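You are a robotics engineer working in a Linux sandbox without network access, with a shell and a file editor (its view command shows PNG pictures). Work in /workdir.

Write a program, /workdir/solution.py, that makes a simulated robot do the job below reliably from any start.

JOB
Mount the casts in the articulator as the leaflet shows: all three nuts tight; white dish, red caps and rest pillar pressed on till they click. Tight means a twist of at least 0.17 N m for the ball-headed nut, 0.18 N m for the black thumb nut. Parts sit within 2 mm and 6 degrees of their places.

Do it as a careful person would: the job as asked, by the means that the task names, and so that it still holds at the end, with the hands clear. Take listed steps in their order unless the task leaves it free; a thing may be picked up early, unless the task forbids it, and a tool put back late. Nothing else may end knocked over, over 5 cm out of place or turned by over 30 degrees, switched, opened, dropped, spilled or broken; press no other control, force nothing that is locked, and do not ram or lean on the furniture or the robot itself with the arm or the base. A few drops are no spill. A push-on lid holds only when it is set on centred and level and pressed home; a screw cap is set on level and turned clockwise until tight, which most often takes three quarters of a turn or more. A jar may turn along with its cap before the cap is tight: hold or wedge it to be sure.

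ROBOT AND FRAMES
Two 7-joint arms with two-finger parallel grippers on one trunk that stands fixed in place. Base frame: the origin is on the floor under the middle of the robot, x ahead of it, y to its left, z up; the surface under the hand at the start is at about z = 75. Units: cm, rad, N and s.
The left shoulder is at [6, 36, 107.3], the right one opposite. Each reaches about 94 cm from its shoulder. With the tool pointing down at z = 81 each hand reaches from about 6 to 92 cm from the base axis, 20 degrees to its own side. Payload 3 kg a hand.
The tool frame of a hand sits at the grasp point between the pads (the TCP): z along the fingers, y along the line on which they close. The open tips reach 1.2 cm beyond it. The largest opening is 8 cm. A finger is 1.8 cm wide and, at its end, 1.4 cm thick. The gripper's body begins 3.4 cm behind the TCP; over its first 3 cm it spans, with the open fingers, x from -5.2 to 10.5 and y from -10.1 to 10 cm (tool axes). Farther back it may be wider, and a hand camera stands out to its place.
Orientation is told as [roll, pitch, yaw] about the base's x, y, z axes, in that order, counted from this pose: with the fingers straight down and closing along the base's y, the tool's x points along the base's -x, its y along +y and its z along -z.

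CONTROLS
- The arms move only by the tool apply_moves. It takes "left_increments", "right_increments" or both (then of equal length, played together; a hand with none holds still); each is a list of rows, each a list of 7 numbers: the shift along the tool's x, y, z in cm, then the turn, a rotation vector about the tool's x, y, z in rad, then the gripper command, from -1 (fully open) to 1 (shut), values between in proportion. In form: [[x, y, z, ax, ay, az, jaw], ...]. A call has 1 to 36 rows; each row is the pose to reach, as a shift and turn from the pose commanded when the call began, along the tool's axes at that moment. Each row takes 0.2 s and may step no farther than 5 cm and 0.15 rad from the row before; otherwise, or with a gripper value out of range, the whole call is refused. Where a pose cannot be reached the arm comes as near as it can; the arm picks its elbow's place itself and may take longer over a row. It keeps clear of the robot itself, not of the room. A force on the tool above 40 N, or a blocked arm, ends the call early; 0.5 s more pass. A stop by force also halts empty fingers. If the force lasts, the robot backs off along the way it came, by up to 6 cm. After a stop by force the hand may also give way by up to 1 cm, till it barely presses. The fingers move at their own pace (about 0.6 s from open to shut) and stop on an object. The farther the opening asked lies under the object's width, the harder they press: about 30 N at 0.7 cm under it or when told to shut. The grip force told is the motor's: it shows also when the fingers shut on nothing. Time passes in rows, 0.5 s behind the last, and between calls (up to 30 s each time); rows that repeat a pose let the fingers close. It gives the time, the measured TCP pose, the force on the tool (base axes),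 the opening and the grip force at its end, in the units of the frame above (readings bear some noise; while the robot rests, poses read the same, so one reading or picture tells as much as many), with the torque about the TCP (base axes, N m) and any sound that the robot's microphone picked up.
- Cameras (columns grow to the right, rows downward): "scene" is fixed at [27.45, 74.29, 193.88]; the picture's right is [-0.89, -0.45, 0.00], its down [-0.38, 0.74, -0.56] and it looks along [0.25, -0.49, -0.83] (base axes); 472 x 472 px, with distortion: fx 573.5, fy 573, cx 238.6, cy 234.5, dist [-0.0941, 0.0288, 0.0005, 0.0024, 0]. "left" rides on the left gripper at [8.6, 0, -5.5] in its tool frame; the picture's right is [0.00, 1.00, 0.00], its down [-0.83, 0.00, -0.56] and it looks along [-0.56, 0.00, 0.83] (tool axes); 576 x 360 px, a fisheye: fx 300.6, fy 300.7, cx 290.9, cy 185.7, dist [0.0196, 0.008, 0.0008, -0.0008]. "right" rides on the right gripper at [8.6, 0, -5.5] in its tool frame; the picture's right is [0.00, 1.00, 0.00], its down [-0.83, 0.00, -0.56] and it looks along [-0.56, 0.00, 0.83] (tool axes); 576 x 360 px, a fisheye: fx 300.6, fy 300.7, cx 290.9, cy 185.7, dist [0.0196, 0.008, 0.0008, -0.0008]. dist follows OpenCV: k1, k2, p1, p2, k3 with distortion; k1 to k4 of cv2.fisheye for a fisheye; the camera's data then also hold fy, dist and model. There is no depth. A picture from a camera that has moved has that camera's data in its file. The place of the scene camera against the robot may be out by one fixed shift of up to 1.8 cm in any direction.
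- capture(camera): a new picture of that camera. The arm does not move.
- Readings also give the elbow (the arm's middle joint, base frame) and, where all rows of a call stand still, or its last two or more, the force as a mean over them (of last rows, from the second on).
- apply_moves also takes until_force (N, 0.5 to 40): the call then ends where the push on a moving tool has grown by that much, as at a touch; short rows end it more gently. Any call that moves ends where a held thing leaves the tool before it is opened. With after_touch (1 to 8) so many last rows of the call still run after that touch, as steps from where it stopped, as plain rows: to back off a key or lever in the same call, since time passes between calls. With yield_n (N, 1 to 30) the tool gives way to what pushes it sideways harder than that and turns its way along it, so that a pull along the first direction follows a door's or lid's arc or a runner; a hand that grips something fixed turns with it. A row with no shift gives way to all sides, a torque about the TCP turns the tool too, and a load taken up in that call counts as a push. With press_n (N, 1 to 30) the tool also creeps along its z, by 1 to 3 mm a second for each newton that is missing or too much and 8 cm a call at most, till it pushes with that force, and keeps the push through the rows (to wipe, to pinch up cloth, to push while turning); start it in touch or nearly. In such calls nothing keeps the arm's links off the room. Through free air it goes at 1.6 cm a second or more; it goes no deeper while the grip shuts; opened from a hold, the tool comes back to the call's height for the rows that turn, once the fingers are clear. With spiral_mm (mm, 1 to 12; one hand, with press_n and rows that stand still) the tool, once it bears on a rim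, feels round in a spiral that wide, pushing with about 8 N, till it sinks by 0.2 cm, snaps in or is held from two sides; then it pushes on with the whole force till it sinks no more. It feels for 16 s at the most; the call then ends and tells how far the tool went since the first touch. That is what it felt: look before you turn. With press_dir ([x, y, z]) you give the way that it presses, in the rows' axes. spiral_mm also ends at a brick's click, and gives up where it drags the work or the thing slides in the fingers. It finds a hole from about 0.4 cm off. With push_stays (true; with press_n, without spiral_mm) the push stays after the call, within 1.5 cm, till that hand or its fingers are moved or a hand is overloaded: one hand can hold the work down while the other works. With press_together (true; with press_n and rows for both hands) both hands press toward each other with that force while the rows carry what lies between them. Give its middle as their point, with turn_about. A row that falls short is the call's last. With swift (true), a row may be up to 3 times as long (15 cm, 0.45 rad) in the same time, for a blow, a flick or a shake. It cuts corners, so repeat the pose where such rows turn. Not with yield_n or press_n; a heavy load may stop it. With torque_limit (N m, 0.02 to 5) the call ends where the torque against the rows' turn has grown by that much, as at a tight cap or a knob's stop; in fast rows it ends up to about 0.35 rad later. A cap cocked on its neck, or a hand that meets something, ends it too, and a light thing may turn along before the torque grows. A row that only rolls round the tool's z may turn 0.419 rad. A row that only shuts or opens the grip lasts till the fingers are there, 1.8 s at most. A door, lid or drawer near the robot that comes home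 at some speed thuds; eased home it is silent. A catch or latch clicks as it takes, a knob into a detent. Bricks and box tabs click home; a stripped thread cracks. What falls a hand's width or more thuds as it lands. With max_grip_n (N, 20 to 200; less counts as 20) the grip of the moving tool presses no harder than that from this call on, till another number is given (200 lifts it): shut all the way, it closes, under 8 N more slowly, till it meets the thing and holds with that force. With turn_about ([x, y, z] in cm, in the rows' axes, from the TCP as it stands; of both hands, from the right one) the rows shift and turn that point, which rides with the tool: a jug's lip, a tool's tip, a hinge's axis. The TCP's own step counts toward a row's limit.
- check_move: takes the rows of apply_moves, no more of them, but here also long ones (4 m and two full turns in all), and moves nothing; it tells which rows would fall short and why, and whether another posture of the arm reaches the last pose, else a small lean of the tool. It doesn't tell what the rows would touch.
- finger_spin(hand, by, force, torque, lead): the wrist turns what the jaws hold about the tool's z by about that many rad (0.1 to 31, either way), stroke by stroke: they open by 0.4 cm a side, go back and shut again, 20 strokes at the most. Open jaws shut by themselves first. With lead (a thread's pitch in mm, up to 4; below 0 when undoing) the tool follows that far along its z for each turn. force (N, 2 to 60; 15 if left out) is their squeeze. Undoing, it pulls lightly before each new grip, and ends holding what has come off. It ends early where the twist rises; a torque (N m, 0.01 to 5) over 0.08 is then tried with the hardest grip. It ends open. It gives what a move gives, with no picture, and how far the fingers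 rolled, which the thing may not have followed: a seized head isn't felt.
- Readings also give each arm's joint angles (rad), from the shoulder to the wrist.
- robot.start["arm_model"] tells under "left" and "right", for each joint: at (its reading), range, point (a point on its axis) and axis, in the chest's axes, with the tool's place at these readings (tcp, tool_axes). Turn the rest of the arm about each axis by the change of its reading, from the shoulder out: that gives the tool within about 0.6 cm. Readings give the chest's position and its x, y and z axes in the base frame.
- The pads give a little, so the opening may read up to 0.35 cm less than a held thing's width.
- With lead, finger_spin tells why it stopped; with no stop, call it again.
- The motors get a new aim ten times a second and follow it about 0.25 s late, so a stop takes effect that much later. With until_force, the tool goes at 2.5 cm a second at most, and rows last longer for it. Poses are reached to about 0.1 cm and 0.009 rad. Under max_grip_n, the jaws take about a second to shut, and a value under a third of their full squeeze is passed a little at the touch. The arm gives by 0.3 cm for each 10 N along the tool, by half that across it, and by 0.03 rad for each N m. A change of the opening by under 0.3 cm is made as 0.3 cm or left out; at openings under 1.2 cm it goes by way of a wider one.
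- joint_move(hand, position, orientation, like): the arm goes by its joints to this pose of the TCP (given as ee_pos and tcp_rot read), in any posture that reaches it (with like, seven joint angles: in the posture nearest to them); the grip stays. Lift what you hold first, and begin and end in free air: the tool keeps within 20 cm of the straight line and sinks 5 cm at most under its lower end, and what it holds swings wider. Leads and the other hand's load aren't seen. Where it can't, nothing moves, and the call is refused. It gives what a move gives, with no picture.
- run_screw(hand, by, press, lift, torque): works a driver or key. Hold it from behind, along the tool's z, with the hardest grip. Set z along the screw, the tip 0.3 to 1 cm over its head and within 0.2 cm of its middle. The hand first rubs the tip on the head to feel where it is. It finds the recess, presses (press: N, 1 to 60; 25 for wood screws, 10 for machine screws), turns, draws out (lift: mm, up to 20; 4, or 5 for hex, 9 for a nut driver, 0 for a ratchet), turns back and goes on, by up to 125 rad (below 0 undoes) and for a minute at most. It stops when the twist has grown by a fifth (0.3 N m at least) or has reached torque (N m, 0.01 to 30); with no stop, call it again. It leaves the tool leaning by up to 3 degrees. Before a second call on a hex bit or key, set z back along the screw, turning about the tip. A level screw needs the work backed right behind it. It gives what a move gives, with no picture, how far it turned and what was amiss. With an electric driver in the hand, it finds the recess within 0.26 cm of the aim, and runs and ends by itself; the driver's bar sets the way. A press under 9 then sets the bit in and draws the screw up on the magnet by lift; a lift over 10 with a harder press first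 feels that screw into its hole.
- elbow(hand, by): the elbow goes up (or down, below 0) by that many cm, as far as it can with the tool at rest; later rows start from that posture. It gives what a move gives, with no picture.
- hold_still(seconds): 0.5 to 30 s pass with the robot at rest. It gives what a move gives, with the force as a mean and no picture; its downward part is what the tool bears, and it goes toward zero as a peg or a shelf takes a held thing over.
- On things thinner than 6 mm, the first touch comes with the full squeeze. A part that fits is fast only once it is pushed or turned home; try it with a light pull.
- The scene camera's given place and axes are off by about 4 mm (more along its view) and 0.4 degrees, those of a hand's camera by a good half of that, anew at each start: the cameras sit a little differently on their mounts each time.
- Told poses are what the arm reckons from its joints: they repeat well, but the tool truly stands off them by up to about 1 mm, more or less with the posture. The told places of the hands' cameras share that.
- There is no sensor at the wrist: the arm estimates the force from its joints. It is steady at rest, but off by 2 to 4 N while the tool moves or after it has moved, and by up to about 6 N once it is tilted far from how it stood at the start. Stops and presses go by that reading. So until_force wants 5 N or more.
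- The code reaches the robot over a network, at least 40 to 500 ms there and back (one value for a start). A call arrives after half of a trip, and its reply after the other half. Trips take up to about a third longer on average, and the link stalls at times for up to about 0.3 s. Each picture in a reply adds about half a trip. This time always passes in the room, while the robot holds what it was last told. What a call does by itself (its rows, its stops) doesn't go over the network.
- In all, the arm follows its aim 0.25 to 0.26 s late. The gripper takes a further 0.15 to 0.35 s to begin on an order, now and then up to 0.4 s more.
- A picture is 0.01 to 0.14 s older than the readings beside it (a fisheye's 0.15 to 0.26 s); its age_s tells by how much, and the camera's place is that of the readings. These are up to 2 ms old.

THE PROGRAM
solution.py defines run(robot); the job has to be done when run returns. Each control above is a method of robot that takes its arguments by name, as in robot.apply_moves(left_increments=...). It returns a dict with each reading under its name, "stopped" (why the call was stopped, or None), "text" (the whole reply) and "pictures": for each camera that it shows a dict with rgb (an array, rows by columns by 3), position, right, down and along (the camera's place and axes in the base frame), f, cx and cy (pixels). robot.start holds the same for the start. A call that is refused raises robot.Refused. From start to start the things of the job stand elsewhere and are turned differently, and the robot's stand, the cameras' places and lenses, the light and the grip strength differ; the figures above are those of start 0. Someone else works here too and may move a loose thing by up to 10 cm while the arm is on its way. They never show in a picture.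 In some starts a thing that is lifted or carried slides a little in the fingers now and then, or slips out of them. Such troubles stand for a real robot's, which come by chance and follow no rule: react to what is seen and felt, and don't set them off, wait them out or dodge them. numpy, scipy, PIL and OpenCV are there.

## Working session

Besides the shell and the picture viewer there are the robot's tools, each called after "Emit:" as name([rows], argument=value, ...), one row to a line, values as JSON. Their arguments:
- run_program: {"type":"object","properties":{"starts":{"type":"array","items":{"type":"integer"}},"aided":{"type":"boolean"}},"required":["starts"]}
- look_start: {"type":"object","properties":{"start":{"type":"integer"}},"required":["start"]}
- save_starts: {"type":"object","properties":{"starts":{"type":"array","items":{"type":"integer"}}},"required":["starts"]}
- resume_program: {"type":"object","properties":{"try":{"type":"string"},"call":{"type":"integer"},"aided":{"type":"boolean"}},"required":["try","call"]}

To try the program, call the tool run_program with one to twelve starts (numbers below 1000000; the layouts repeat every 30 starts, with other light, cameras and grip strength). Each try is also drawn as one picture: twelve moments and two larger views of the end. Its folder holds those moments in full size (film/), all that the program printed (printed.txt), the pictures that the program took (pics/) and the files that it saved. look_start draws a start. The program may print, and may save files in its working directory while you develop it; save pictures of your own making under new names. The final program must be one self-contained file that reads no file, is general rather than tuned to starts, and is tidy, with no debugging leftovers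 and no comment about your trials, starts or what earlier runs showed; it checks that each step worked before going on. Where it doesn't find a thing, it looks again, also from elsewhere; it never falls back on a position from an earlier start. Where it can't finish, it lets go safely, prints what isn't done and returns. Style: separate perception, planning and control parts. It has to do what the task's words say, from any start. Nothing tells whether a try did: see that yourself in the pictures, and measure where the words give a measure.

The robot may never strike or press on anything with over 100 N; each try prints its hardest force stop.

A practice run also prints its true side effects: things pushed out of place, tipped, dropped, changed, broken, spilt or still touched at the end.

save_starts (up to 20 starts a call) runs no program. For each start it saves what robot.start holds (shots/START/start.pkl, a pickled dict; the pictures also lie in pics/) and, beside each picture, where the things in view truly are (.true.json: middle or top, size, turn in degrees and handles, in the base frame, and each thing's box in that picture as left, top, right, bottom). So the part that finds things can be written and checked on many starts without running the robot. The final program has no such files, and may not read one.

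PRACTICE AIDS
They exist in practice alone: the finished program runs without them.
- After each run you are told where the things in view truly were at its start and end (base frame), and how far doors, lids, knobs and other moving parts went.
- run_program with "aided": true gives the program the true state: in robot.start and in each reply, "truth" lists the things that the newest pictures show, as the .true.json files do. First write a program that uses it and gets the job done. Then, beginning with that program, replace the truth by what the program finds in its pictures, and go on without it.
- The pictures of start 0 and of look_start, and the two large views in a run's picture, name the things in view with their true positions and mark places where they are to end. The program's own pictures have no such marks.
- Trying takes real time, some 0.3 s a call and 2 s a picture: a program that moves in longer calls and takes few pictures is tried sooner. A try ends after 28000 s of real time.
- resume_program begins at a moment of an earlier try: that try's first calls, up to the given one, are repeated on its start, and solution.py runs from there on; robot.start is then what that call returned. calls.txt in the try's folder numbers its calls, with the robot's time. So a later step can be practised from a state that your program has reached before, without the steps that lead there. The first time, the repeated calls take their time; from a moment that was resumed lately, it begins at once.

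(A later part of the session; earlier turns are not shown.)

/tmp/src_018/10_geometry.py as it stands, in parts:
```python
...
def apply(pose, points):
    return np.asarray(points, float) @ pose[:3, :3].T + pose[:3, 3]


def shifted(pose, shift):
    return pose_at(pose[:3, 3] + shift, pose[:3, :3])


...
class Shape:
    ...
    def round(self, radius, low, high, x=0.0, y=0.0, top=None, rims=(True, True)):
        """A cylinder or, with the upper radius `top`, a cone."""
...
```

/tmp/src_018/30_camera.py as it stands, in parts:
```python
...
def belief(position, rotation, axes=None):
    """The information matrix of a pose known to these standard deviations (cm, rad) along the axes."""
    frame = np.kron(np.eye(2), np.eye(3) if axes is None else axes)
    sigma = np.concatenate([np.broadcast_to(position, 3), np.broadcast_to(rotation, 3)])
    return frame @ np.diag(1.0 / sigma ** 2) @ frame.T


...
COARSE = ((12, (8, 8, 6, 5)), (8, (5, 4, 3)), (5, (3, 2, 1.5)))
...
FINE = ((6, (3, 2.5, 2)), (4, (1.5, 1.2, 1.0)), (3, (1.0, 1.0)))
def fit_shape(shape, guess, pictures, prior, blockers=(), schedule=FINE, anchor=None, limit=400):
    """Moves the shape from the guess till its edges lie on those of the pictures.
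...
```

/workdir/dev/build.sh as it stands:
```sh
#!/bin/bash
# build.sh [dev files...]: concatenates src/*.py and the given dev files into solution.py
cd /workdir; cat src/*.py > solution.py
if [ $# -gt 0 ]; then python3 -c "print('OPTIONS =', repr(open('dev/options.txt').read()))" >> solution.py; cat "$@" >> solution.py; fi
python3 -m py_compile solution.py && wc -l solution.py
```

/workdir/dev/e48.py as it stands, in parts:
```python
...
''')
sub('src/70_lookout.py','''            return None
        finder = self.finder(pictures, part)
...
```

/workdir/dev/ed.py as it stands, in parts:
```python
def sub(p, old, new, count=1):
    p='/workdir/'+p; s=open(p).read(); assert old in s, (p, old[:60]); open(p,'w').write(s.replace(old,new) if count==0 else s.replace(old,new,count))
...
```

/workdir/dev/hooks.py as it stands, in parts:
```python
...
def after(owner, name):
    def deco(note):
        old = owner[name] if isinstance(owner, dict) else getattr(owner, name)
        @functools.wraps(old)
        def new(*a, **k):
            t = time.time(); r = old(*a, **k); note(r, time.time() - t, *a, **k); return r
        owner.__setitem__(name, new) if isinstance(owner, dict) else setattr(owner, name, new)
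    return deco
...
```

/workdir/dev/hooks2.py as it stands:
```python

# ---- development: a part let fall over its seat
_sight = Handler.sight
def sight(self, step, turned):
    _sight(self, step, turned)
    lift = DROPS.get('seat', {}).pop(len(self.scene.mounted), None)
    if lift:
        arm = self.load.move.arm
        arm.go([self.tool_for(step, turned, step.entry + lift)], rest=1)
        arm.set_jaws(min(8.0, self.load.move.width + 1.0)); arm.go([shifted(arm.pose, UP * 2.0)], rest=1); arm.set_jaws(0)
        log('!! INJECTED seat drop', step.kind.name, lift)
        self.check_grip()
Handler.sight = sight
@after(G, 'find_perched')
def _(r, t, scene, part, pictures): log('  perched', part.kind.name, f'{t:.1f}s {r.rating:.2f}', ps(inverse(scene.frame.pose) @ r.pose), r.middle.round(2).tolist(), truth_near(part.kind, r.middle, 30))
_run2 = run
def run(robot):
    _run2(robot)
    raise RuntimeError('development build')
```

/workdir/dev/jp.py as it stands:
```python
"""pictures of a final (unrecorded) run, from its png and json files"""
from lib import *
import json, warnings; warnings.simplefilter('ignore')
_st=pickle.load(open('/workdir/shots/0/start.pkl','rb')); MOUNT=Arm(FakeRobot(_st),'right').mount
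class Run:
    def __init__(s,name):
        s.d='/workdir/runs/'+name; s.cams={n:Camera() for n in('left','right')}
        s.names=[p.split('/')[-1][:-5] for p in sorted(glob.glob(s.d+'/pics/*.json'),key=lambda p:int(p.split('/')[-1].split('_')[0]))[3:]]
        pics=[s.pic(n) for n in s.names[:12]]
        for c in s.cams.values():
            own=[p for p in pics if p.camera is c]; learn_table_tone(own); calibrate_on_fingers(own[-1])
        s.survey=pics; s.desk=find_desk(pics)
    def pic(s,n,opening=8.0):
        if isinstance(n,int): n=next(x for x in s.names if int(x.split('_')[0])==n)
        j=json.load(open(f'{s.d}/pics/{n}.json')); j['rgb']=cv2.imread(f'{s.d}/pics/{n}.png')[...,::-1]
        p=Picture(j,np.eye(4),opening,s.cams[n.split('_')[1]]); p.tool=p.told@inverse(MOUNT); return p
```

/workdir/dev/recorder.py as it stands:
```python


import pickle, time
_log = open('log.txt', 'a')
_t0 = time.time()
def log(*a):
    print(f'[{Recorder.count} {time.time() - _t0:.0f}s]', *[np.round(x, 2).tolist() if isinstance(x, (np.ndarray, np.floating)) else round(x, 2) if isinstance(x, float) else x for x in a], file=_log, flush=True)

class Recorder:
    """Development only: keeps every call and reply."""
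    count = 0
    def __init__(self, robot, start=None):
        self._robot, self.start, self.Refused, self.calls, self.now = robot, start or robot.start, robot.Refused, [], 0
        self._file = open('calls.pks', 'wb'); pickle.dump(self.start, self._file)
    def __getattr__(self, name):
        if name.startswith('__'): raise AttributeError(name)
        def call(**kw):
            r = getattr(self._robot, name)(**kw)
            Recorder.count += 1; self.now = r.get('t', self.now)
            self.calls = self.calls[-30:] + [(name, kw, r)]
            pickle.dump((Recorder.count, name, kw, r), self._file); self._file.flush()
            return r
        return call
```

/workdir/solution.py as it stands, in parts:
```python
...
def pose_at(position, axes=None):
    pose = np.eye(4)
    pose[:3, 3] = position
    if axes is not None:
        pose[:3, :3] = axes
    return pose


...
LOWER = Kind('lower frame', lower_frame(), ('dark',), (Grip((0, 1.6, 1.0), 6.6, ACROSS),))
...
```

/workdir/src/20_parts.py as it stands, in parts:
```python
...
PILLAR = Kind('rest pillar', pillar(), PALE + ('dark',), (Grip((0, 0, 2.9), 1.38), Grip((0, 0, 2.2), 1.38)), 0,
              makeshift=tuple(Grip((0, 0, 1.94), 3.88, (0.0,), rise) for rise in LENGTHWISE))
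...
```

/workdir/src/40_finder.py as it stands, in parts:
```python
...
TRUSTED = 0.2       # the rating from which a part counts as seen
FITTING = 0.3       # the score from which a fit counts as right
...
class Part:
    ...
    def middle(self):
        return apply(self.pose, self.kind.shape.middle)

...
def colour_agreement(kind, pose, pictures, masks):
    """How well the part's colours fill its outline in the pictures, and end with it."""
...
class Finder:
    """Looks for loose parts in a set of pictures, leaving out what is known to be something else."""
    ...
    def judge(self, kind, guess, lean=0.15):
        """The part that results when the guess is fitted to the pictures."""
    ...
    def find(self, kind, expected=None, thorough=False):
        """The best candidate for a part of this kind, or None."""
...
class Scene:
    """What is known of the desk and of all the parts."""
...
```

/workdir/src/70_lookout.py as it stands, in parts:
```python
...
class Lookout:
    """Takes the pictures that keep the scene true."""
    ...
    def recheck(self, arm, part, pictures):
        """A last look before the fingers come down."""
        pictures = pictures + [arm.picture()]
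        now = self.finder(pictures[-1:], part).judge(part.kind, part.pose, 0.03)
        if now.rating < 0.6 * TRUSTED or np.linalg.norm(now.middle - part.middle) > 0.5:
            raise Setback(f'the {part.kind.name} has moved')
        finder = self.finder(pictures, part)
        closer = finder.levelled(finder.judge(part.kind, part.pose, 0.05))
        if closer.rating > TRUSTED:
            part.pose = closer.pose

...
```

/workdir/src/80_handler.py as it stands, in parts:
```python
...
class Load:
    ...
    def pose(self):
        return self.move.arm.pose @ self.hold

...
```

View /workdir/view/p235.png

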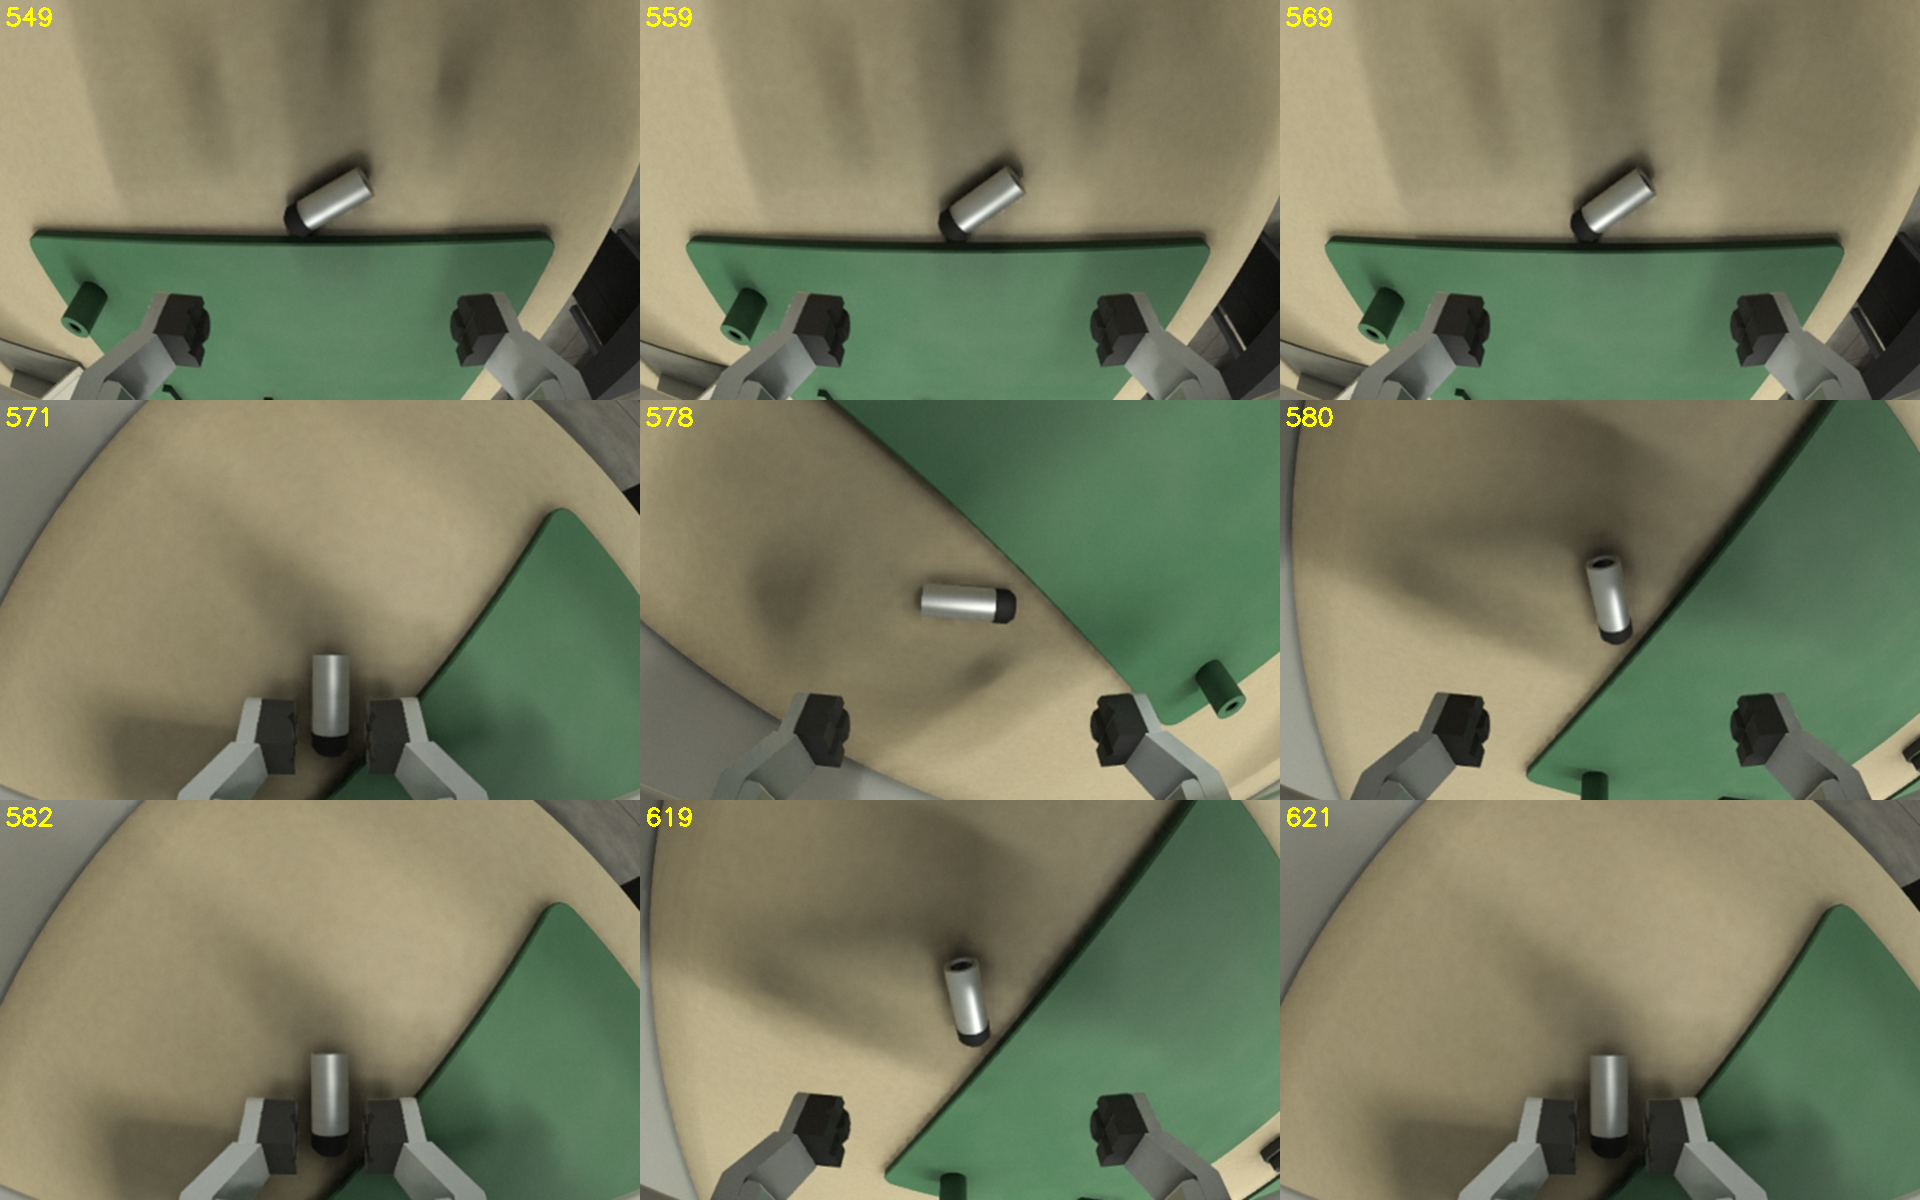

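```bash
cd /workdir; cat > dev/t54.py <<'E'
from jp import *
R=Run('032_start235')
for a,b,c in ((565,569,571),(578,580,582),(584,586,588),(590,592,594),(617,619,621)):
    pics=[R.pic(a),R.pic(b)]; last=R.pic(c,3.2); m=pics[1].eye+13.5*pics[1].pose[:3,2]
    p=Finder(pics,R.desk,[],m).find(PILLAR,thorough=True)
    F=Finder([last],R.desk,[],p.middle); now=F.judge(PILLAR,p.pose,0.03)
    fit=fit_shape(PILLAR.shape,p.pose,[last],belief([1,1,.3],[.03,.03,.3]),[],COARSE+FINE[1:],limit=200)
    print(c,'close',round(p.rating,2),p.middle.round(2),'last',round(now.rating,3),(now.middle-p.middle).round(2),'score',round(fit.score,2),'seen',round(fit.seen,2),'colour',round(colour_agreement(PILLAR,fit.pose,[last],F.masks),2), 'colour close', round(colour_agreement(PILLAR,p.pose,pics,[q.clear for q in pics]),2))
    # the same look, with the part thought to lie elsewhere
    for d in ((0,.7),(.7,0),(0,2),(2,0),(-3,-3),(5,-2)):
        g=shifted(p.pose,last.tool[:3,:3]@[d[0],d[1],0]*[1,1,0]); f=fit_shape(PILLAR.shape,g,[last],belief([1,1,.3],[.03,.03,.3]),[],COARSE+FINE[1:],limit=200); n=F.judge(PILLAR,g,0.03)
        if c==582: print('    ',d,round(n.rating,3),round(f.score,2),round(np.linalg.norm(n.middle-apply(g,PILLAR.shape.middle)),2))
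E
cd dev; time python3 t54.py; sed -n '/^def colour_agreement/,/^def /p' ../src/40_finder.py; grep -n 'FITTING =\|TRUSTED =' ../src/*.py
```

```text
571 close 0.21 [ 63.5  -37.61  75.73] last 0.087 [-0.    0.   -0.03] score 0.76 seen 0.99 colour 0.11 colour close 0.33
582 close 0.35 [ 63.44 -37.62  75.73] last 0.084 [ 0.06  0.02 -0.02] score 0.74 seen 0.99 colour 0.11 colour close 0.57
     (0, 0.7) 0.029 0.39 0.14
     (0.7, 0) 0.045 0.33 0.13
     (0, 2) 0.017 0.16 0.29
     (2, 0) 0.055 0.26 0.16
     (-3, -3) 0.001 0.35 0.23
     (5, -2) 0.005 0.01 0.15
588 close 0.35 [ 63.46 -37.63  75.73] last 0.101 [ 0.04  0.02 -0.04] score 0.71 seen 0.99 colour 0.14 colour close 0.57
594 close 0.4 [ 63.45 -37.62  75.73] last 0.097 [ 0.04 -0.   -0.01] score 0.73 seen 0.99 colour 0.13 colour close 0.63
621 close 0.37 [ 63.44 -37.62  75.73] last 0.072 [ 0.14 -0.02  0.03] score 0.74 seen 0.99 colour 0.1 colour close 0.62
def colour_agreement(kind, pose, pictures, masks):
    """How well the part's colours fill its outline in the pictures, and end with it."""
    shape = kind.shape
    coats = [kind.colours] * len(shape.paints) if kind.polished and abs(pose[2, 2]) < 0.7 else shape.paints
    paints = sorted(set(coats))
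    colours = {name for paint in paints for name in paint} - {'mirror'}
    filled, areas, spill = np.zeros(len(paints)), np.zeros(len(paints)), np.zeros(2)
    for picture, mask in zip(pictures, masks):
        eye = apply(inverse(pose), picture.eye)
        order = np.argsort([-abs(body[:, 2].mean() - eye[2]) for body in shape.bodies])
        polygons = [picture.outline(apply(pose, shape.bodies[k])) for k in order]
        if any(polygon is None for polygon in polygons):
            continue
        scale = picture.focal[0] / np.linalg.norm(eye - shape.middle)
        corners = np.vstack(polygons)[:, 0]
        low = np.maximum(corners.min(0) - int(scale), 0)
        window = np.s_[low[1]:max(0, corners[:, 1].max() + int(scale)), low[0]:max(0, corners[:, 0].max() + int(scale))]
        seen = mask[window]
        if min(seen.shape) < 2:
            continue
        labels = np.zeros(seen.shape, np.uint8)
        for k, polygon in zip(order, polygons):
            cv2.fillConvexPoly(labels, polygon - low, 1 + paints.index(coats[k]))
        for k, paint in enumerate(paints):
            if paint:
                inside = seen * cv2.erode(np.uint8(labels == k + 1), None)
                filled[k] += (inside * picture.share(paint, window)).sum()
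                areas[k] += inside.sum()
        away = cv2.distanceTransform(np.uint8(labels == 0), cv2.DIST_L2, 3)
        around = seen * (away > 1.5 + 0.05 * scale) * (away < 2.5 + 0.4 * scale)
        spill += (around * picture.share(colours, window)).sum(), around.sum()
    return np.average(filled / (areas + 8), weights=np.sqrt(areas) + 1e-6) * (1 - spill[0] / (spill[1] + 10)) ** 2


def shows_hollow(kind, pose, pictures):
../src/40_finder.py:7:TRUSTED = 0.2       # the rating from which a part counts as seen
../src/40_finder.py:8:FITTING = 0.3       # the score from which a fit counts as right
real	0m9.908s
user	0m9.971s
sys	0m0.212s
```

```bash
cd /workdir; cat > dev/e50.py <<'E'
from ed import sub
sub('src/40_finder.py','''def shows_hollow(kind, pose, pictures):
''','''def shows_outline(part, picture):
    """Whether the part's edges show sharply where it is thought to be, even if a shadow spoils its colours."""
    return fit_shape(part.kind.shape, part.pose, [picture], belief(0.03, 0.005)).score > 2 * FITTING


def shows_hollow(kind, pose, pictures):
''')
sub('src/70_lookout.py','''        if now.rating < 0.6 * TRUSTED or np.linalg.norm(now.middle - part.middle) > 0.5:
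''','''        seen = now.rating >= 0.6 * TRUSTED or shows_outline(now, pictures[-1])
        if not seen or np.linalg.norm(now.middle - part.middle) > 0.5:
''')
E
PYTHONPATH=dev python3 dev/e50.py; dev/build.sh; cp solution.py dev/final_034.py; diff dev/final_032.py solution.py; head -12 dev/lib.py
cat > dev/t55.py <<'E'
from jp import *
R=Run('032_start235')
class A:
    def __init__(s,p): s.p=p
    def picture(s): return s.p
def passes(part,pics,last):
    L=Lookout([]); L.scene=Scene(R.desk,Part(LOWER,pose_at([57,8,75]),1.0),[part])
    try: L.recheck(A(last),part,pics); return True
    except Setback: return False
rng=np.random.default_rng(0)
for a,b,c in ((565,569,571),(578,580,582),(584,586,588),(590,592,594),(617,619,621)):
    pics=[R.pic(a),R.pic(b)]; last=R.pic(c,3.2); m=pics[1].eye+13.5*pics[1].pose[:3,2]
    p=Finder(pics,R.desk,[],m).find(PILLAR,thorough=True); wrong=[]
    for k in range(24):
        d=rng.uniform(.8,6); t=rng.uniform(0,7); q=Part(PILLAR,shifted(p.pose,[d*np.cos(t),d*np.sin(t),0]),.4)
        now=Finder([last],R.desk,[],q.middle).judge(PILLAR,q.pose,.03)
        if shows_outline(now,last) and np.linalg.norm(now.middle-q.middle)<=.5: wrong.append(round(d,1))
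    print(c,'true place passes:',passes(p,pics,last),'displaced passing by outline:',wrong)
E
cd dev; python3 t55.py
```

```text
2950 solution.py
1113a1114,1118
> def shows_outline(part, picture):
>     """Whether the part's edges show sharply where it is thought to be, even if a shadow spoils its colours."""
>     return fit_shape(part.kind.shape, part.pose, [picture], belief(0.03, 0.005)).score > 2 * FITTING
> 
> 
2356c2361,2362
<         if now.rating < 0.6 * TRUSTED or np.linalg.norm(now.middle - part.middle) > 0.5:
---
>         seen = now.rating >= 0.6 * TRUSTED or shows_outline(now, pictures[-1])
>         if not seen or np.linalg.norm(now.middle - part.middle) > 0.5:
"""loads the source parts into one namespace for offline work"""
import glob, pickle, sys
for _f in sorted(glob.glob('/workdir/src/*.py')): exec(compile(open(_f).read(), _f, 'exec'), globals())
def gam(im, g=0.7): return np.clip(255 * (np.clip(im, 0, 255) / 255.) ** g, 0, 255).astype(np.uint8)
def oldpics(run, err=None):
    out = []; cams = {n: Camera(np.eye(4) if err is None else err[n]) for n in ('left', 'right')}
    for p in pickle.load(open(f'/workdir/runs/{run}/log.pkl', 'rb')):
        q = Picture(p, pose_at(p['tcp'], p['R']), p['width'], cams[p['hand']]); q.tag, q.hand, q.truth = p['tag'], p['hand'], p['truth']; out.append(q)
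    return out
def overlay(pic, items, n=400, half=None, blockers=(), centre=None, mask=False):
    """crop around the first item with the models' edge points; items: [(shape, pose)]"""
    if centre is None: centre = apply(items[0][1], items[0][0].middle)
571 true place passes: True displaced passing by outline: []
582 true place passes: True displaced passing by outline: []
588 true place passes: True displaced passing by outline: []
594 true place passes: True displaced passing by outline: []
621 true place passes: True displaced passing by outline: []
```

```bash
cd /workdir; printf 'stop 1\nexec JOB.persist(JOB.fetch, LEAFLET[16]); log("== PILLAR held", held(), JOB.handler.load.lost); JOB.free_hands()\n' > dev/options.txt
cat > dev/hooks3.py <<'E'

@after(G, 'shows_outline')
def _(r, t, part, picture): log('  OUTLINE', part.kind.name, round(part.rating, 3), r)
E
dev/build.sh dev/recorder.py dev/hooks.py dev/hooks2.py dev/hooks3.py; python3 -c "import solution"
```

```text
3115 solution.py
```

Emit:
run_program(starts=[235], aided=true)

```text
start 235: the program crashed; ended at 373 s after 176 calls; force stops 0; side effects: none; picture: runs/033_start235/film.png
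truly, at the start (base frame, cm): lower articulator frame middle [71.0, 8.3, 76.5], turned -98.0 degrees; square post middle [75.0, 44.5, 80.2], turned -87.0 degrees; square post middle [75.3, 38.0, 80.2], turned -87.0 degrees; cross brace middle [75.7, 30.0, 77.0], turned -87.0 degrees; blue mounting plate middle [85.7, 49.5, 75.8], turned -86.0 degrees; yellow mounted cast middle [65.7, 35.0, 77.6], turned -87.0 degrees; red wax bite middle [56.5, 8.8, 75.5], turned -81.0 degrees; blue mounted cast middle [67.7, 49.6, 77.9], turned -28.0 degrees; orange mounting plate middle [51.1, 28.6, 77.3], turned 125.0 degrees; upper articulator frame middle [70.8, -15.0, 77.6], turned -90.0 degrees; incisal pin middle [77.4, -30.3, 82.1], turned -90.0 degrees; ball-headed nut middle [68.9, -41.8, 76.4], turned 60.0 degrees; ball-headed nut middle [49.7, -23.2, 77.2], turned 138.0 degrees; black thumb nut middle [59.3, -15.0, 76.4], turned -136.0 degrees; white incisal dish middle [64.1, -2.7, 75.7], turned 152.0 degrees; red joint cap middle [52.3, -18.9, 76.5], turned -174.0 degrees
truly, at the end (base frame, cm): lower articulator frame middle [56.7, 8.0, 76.5], turned -90.0 degrees; square post middle [75.0, 44.5, 80.2], turned -87.0 degrees; square post middle [75.3, 38.0, 80.2], turned -87.0 degrees; cross brace middle [75.7, 30.0, 77.0], turned -87.0 degrees; blue mounting plate middle [85.7, 49.5, 75.8], turned -86.0 degrees; yellow mounted cast middle [65.7, 35.0, 77.6], turned -87.0 degrees; red wax bite middle [60.4, -25.7, 76.3], turned -90.0 degrees; blue mounted cast middle [67.7, 49.6, 77.9], turned -28.0 degrees; orange mounting plate middle [51.1, 28.6, 77.3], turned 125.0 degrees; upper articulator frame middle [70.8, -15.0, 77.6], turned -90.0 degrees; incisal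 pin middle [77.4, -30.3, 82.1], turned -90.0 degrees; ball-headed nut middle [68.9, -41.8, 76.4], turned 60.0 degrees; ball-headed nut middle [49.7, -23.2, 77.2], turned 138.0 degrees; black thumb nut middle [59.3, -15.0, 76.4], turned -136.0 degrees; white incisal dish middle [50.8, 8.0, 77.3], turned 9.0 degrees; red joint cap middle [52.3, -18.9, 76.5], turned -174.0 degrees
Trying again: the hands had no room to move the rest pillar.
Trying again: the hands had no room to move the rest pillar.
The casts are mounted.
Traceback (most recent call last):
  File "solution.py", line 3112, in run
    raise RuntimeError('development build')
RuntimeError: development build
```

```bash
cd /workdir; dev/build.sh; cmp solution.py dev/final_034.py && echo restored; grep -E 'OUTLINE|==|SETBACK|picked|recheck|shove|HEARD|mounted|STOP' runs/033_start235/log.txt | cut -c1-200
```

```text
2950 solution.py
restored
[33 91s]   recheck 0.67 [56.42, 8.79, 75.55] [56.40 8.79 75.00 y-82.0 t0.0]
[38 98s]   picked 5.81 19.2 hold-plan [-0.03, -0.02, 0.06] [0.3, 0.2, -0.4]
[49 128s]   recheck 0.64 [70.98, 8.32, 76.56] [71.21 8.29 75.01 y-98.2 t0.1]
[54 135s]   picked 6.59 23.6 hold-plan [0.04, 0.01, -0.05] [-0.2, -0.2, 0.3]
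[79 195s]   shove 1.0s ('right', '[58.74 -36.21 76.71 y75.0 t160.0]', '[63.18 -37.40 76.71 y75.0 t160.0]')
[85 208s] !! SETBACK Setback('the hands had no room to move the rest pillar')
[93 233s]   shove 0.9s ('right', '[66.98 -36.51 76.71 y105.0 t160.0]', '[62.53 -37.70 76.71 y105.0 t160.0]')
[99 246s] !! SETBACK Setback('the hands had no room to move the rest pillar')
[105 265s]   recheck 0.46 [59.32, -38.52, 75.73] [57.83 -39.75 75.73 y129.5 t89.9]
[110 271s]   picked 1.41 24.3 hold-plan [-0.01, -0.0, 0.01] [-0.2, -0.2, -0.1]
[124 299s]   recheck 0.3 [52.93, -40.78, 75.73] [50.99 -40.79 75.73 y90.3 t89.9]
[129 306s]   picked 1.41 24.0 hold-plan [0.0, 0.0, 0.02] [-0.0, -0.0, -0.1]
[143 340s]   recheck 0.53 [52.91, -40.37, 76.94] [52.91 -40.37 75.00 y0.3 t0.0]
[148 346s]   picked 1.37 23.7 hold-plan [-0.01, -0.01, -0.01] [0.1, 0.1, -0.1]
[148 346s] == PILLAR held [48.36 -3.99 1.56 y90.4 t0.0] False
[152 353s] == 0 white dish t 324.6
[158 369s]   recheck 0.28 [64.01, -2.73, 75.7] [64.01 -2.73 75.00 y-96.0 t0.0]
[163 375s]   picked 2.74 23.7 hold-plan [-0.02, -0.0, 0.02] [0.1, -0.1, 0.2]
[171 398s]   HEARD snap
[175 404s]   mounted 0.83 n197 g0.2 [-0.01 -6.19 1.63 y-150.0 t0.3] meant [0.00 -6.20 1.60 y-150.0 t0.0] [([0.01, -6.11, 2.3], 9.0, 0)]
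[175 404s] == 17 plumb t 365.6
[175 404s] == finished t 365.6
```

```bash
cd /workdir; cmp solution.py dev/final_034.py && python3 -c "import solution; print(solution.run)"; grep -niE 'trial|debug|todo|earlier run|start [0-9]|pickle|open\(|truth|OPTIONS =' solution.py; python3 -m pyflakes solution.py 2>&1 | head -3; tail -14 solution.py; cat runs/032_start*/printed.txt | grep -cE 'left the tool|slipped out'
```

```text
<function run at 0x7fe5a9e45800>
1833:        options = self.cheapest_first([self.pick_costs(arm) for arm in self.arms], EASY)
1952:    centre, pitches, options = apply(part.pose, shape.centroid), np.radians([0, 20, -20, 40, -40]), []
python3.13: No module named pyflakes
        self.free_hands()
        self.park(self.arms)


def run(robot):
    job = Job(robot)
    try:
        job.work()
        print('The casts are mounted.')
    except Failure as failure:
        left = [each.kind.name for each in (job.scene.loose if job.scene else LEAFLET)]
        print(f'Stopped: {failure}. Not done: {", ".join(left) or "setting the pin plumb"}.')
    finally:
        job.withdraw()
7
```

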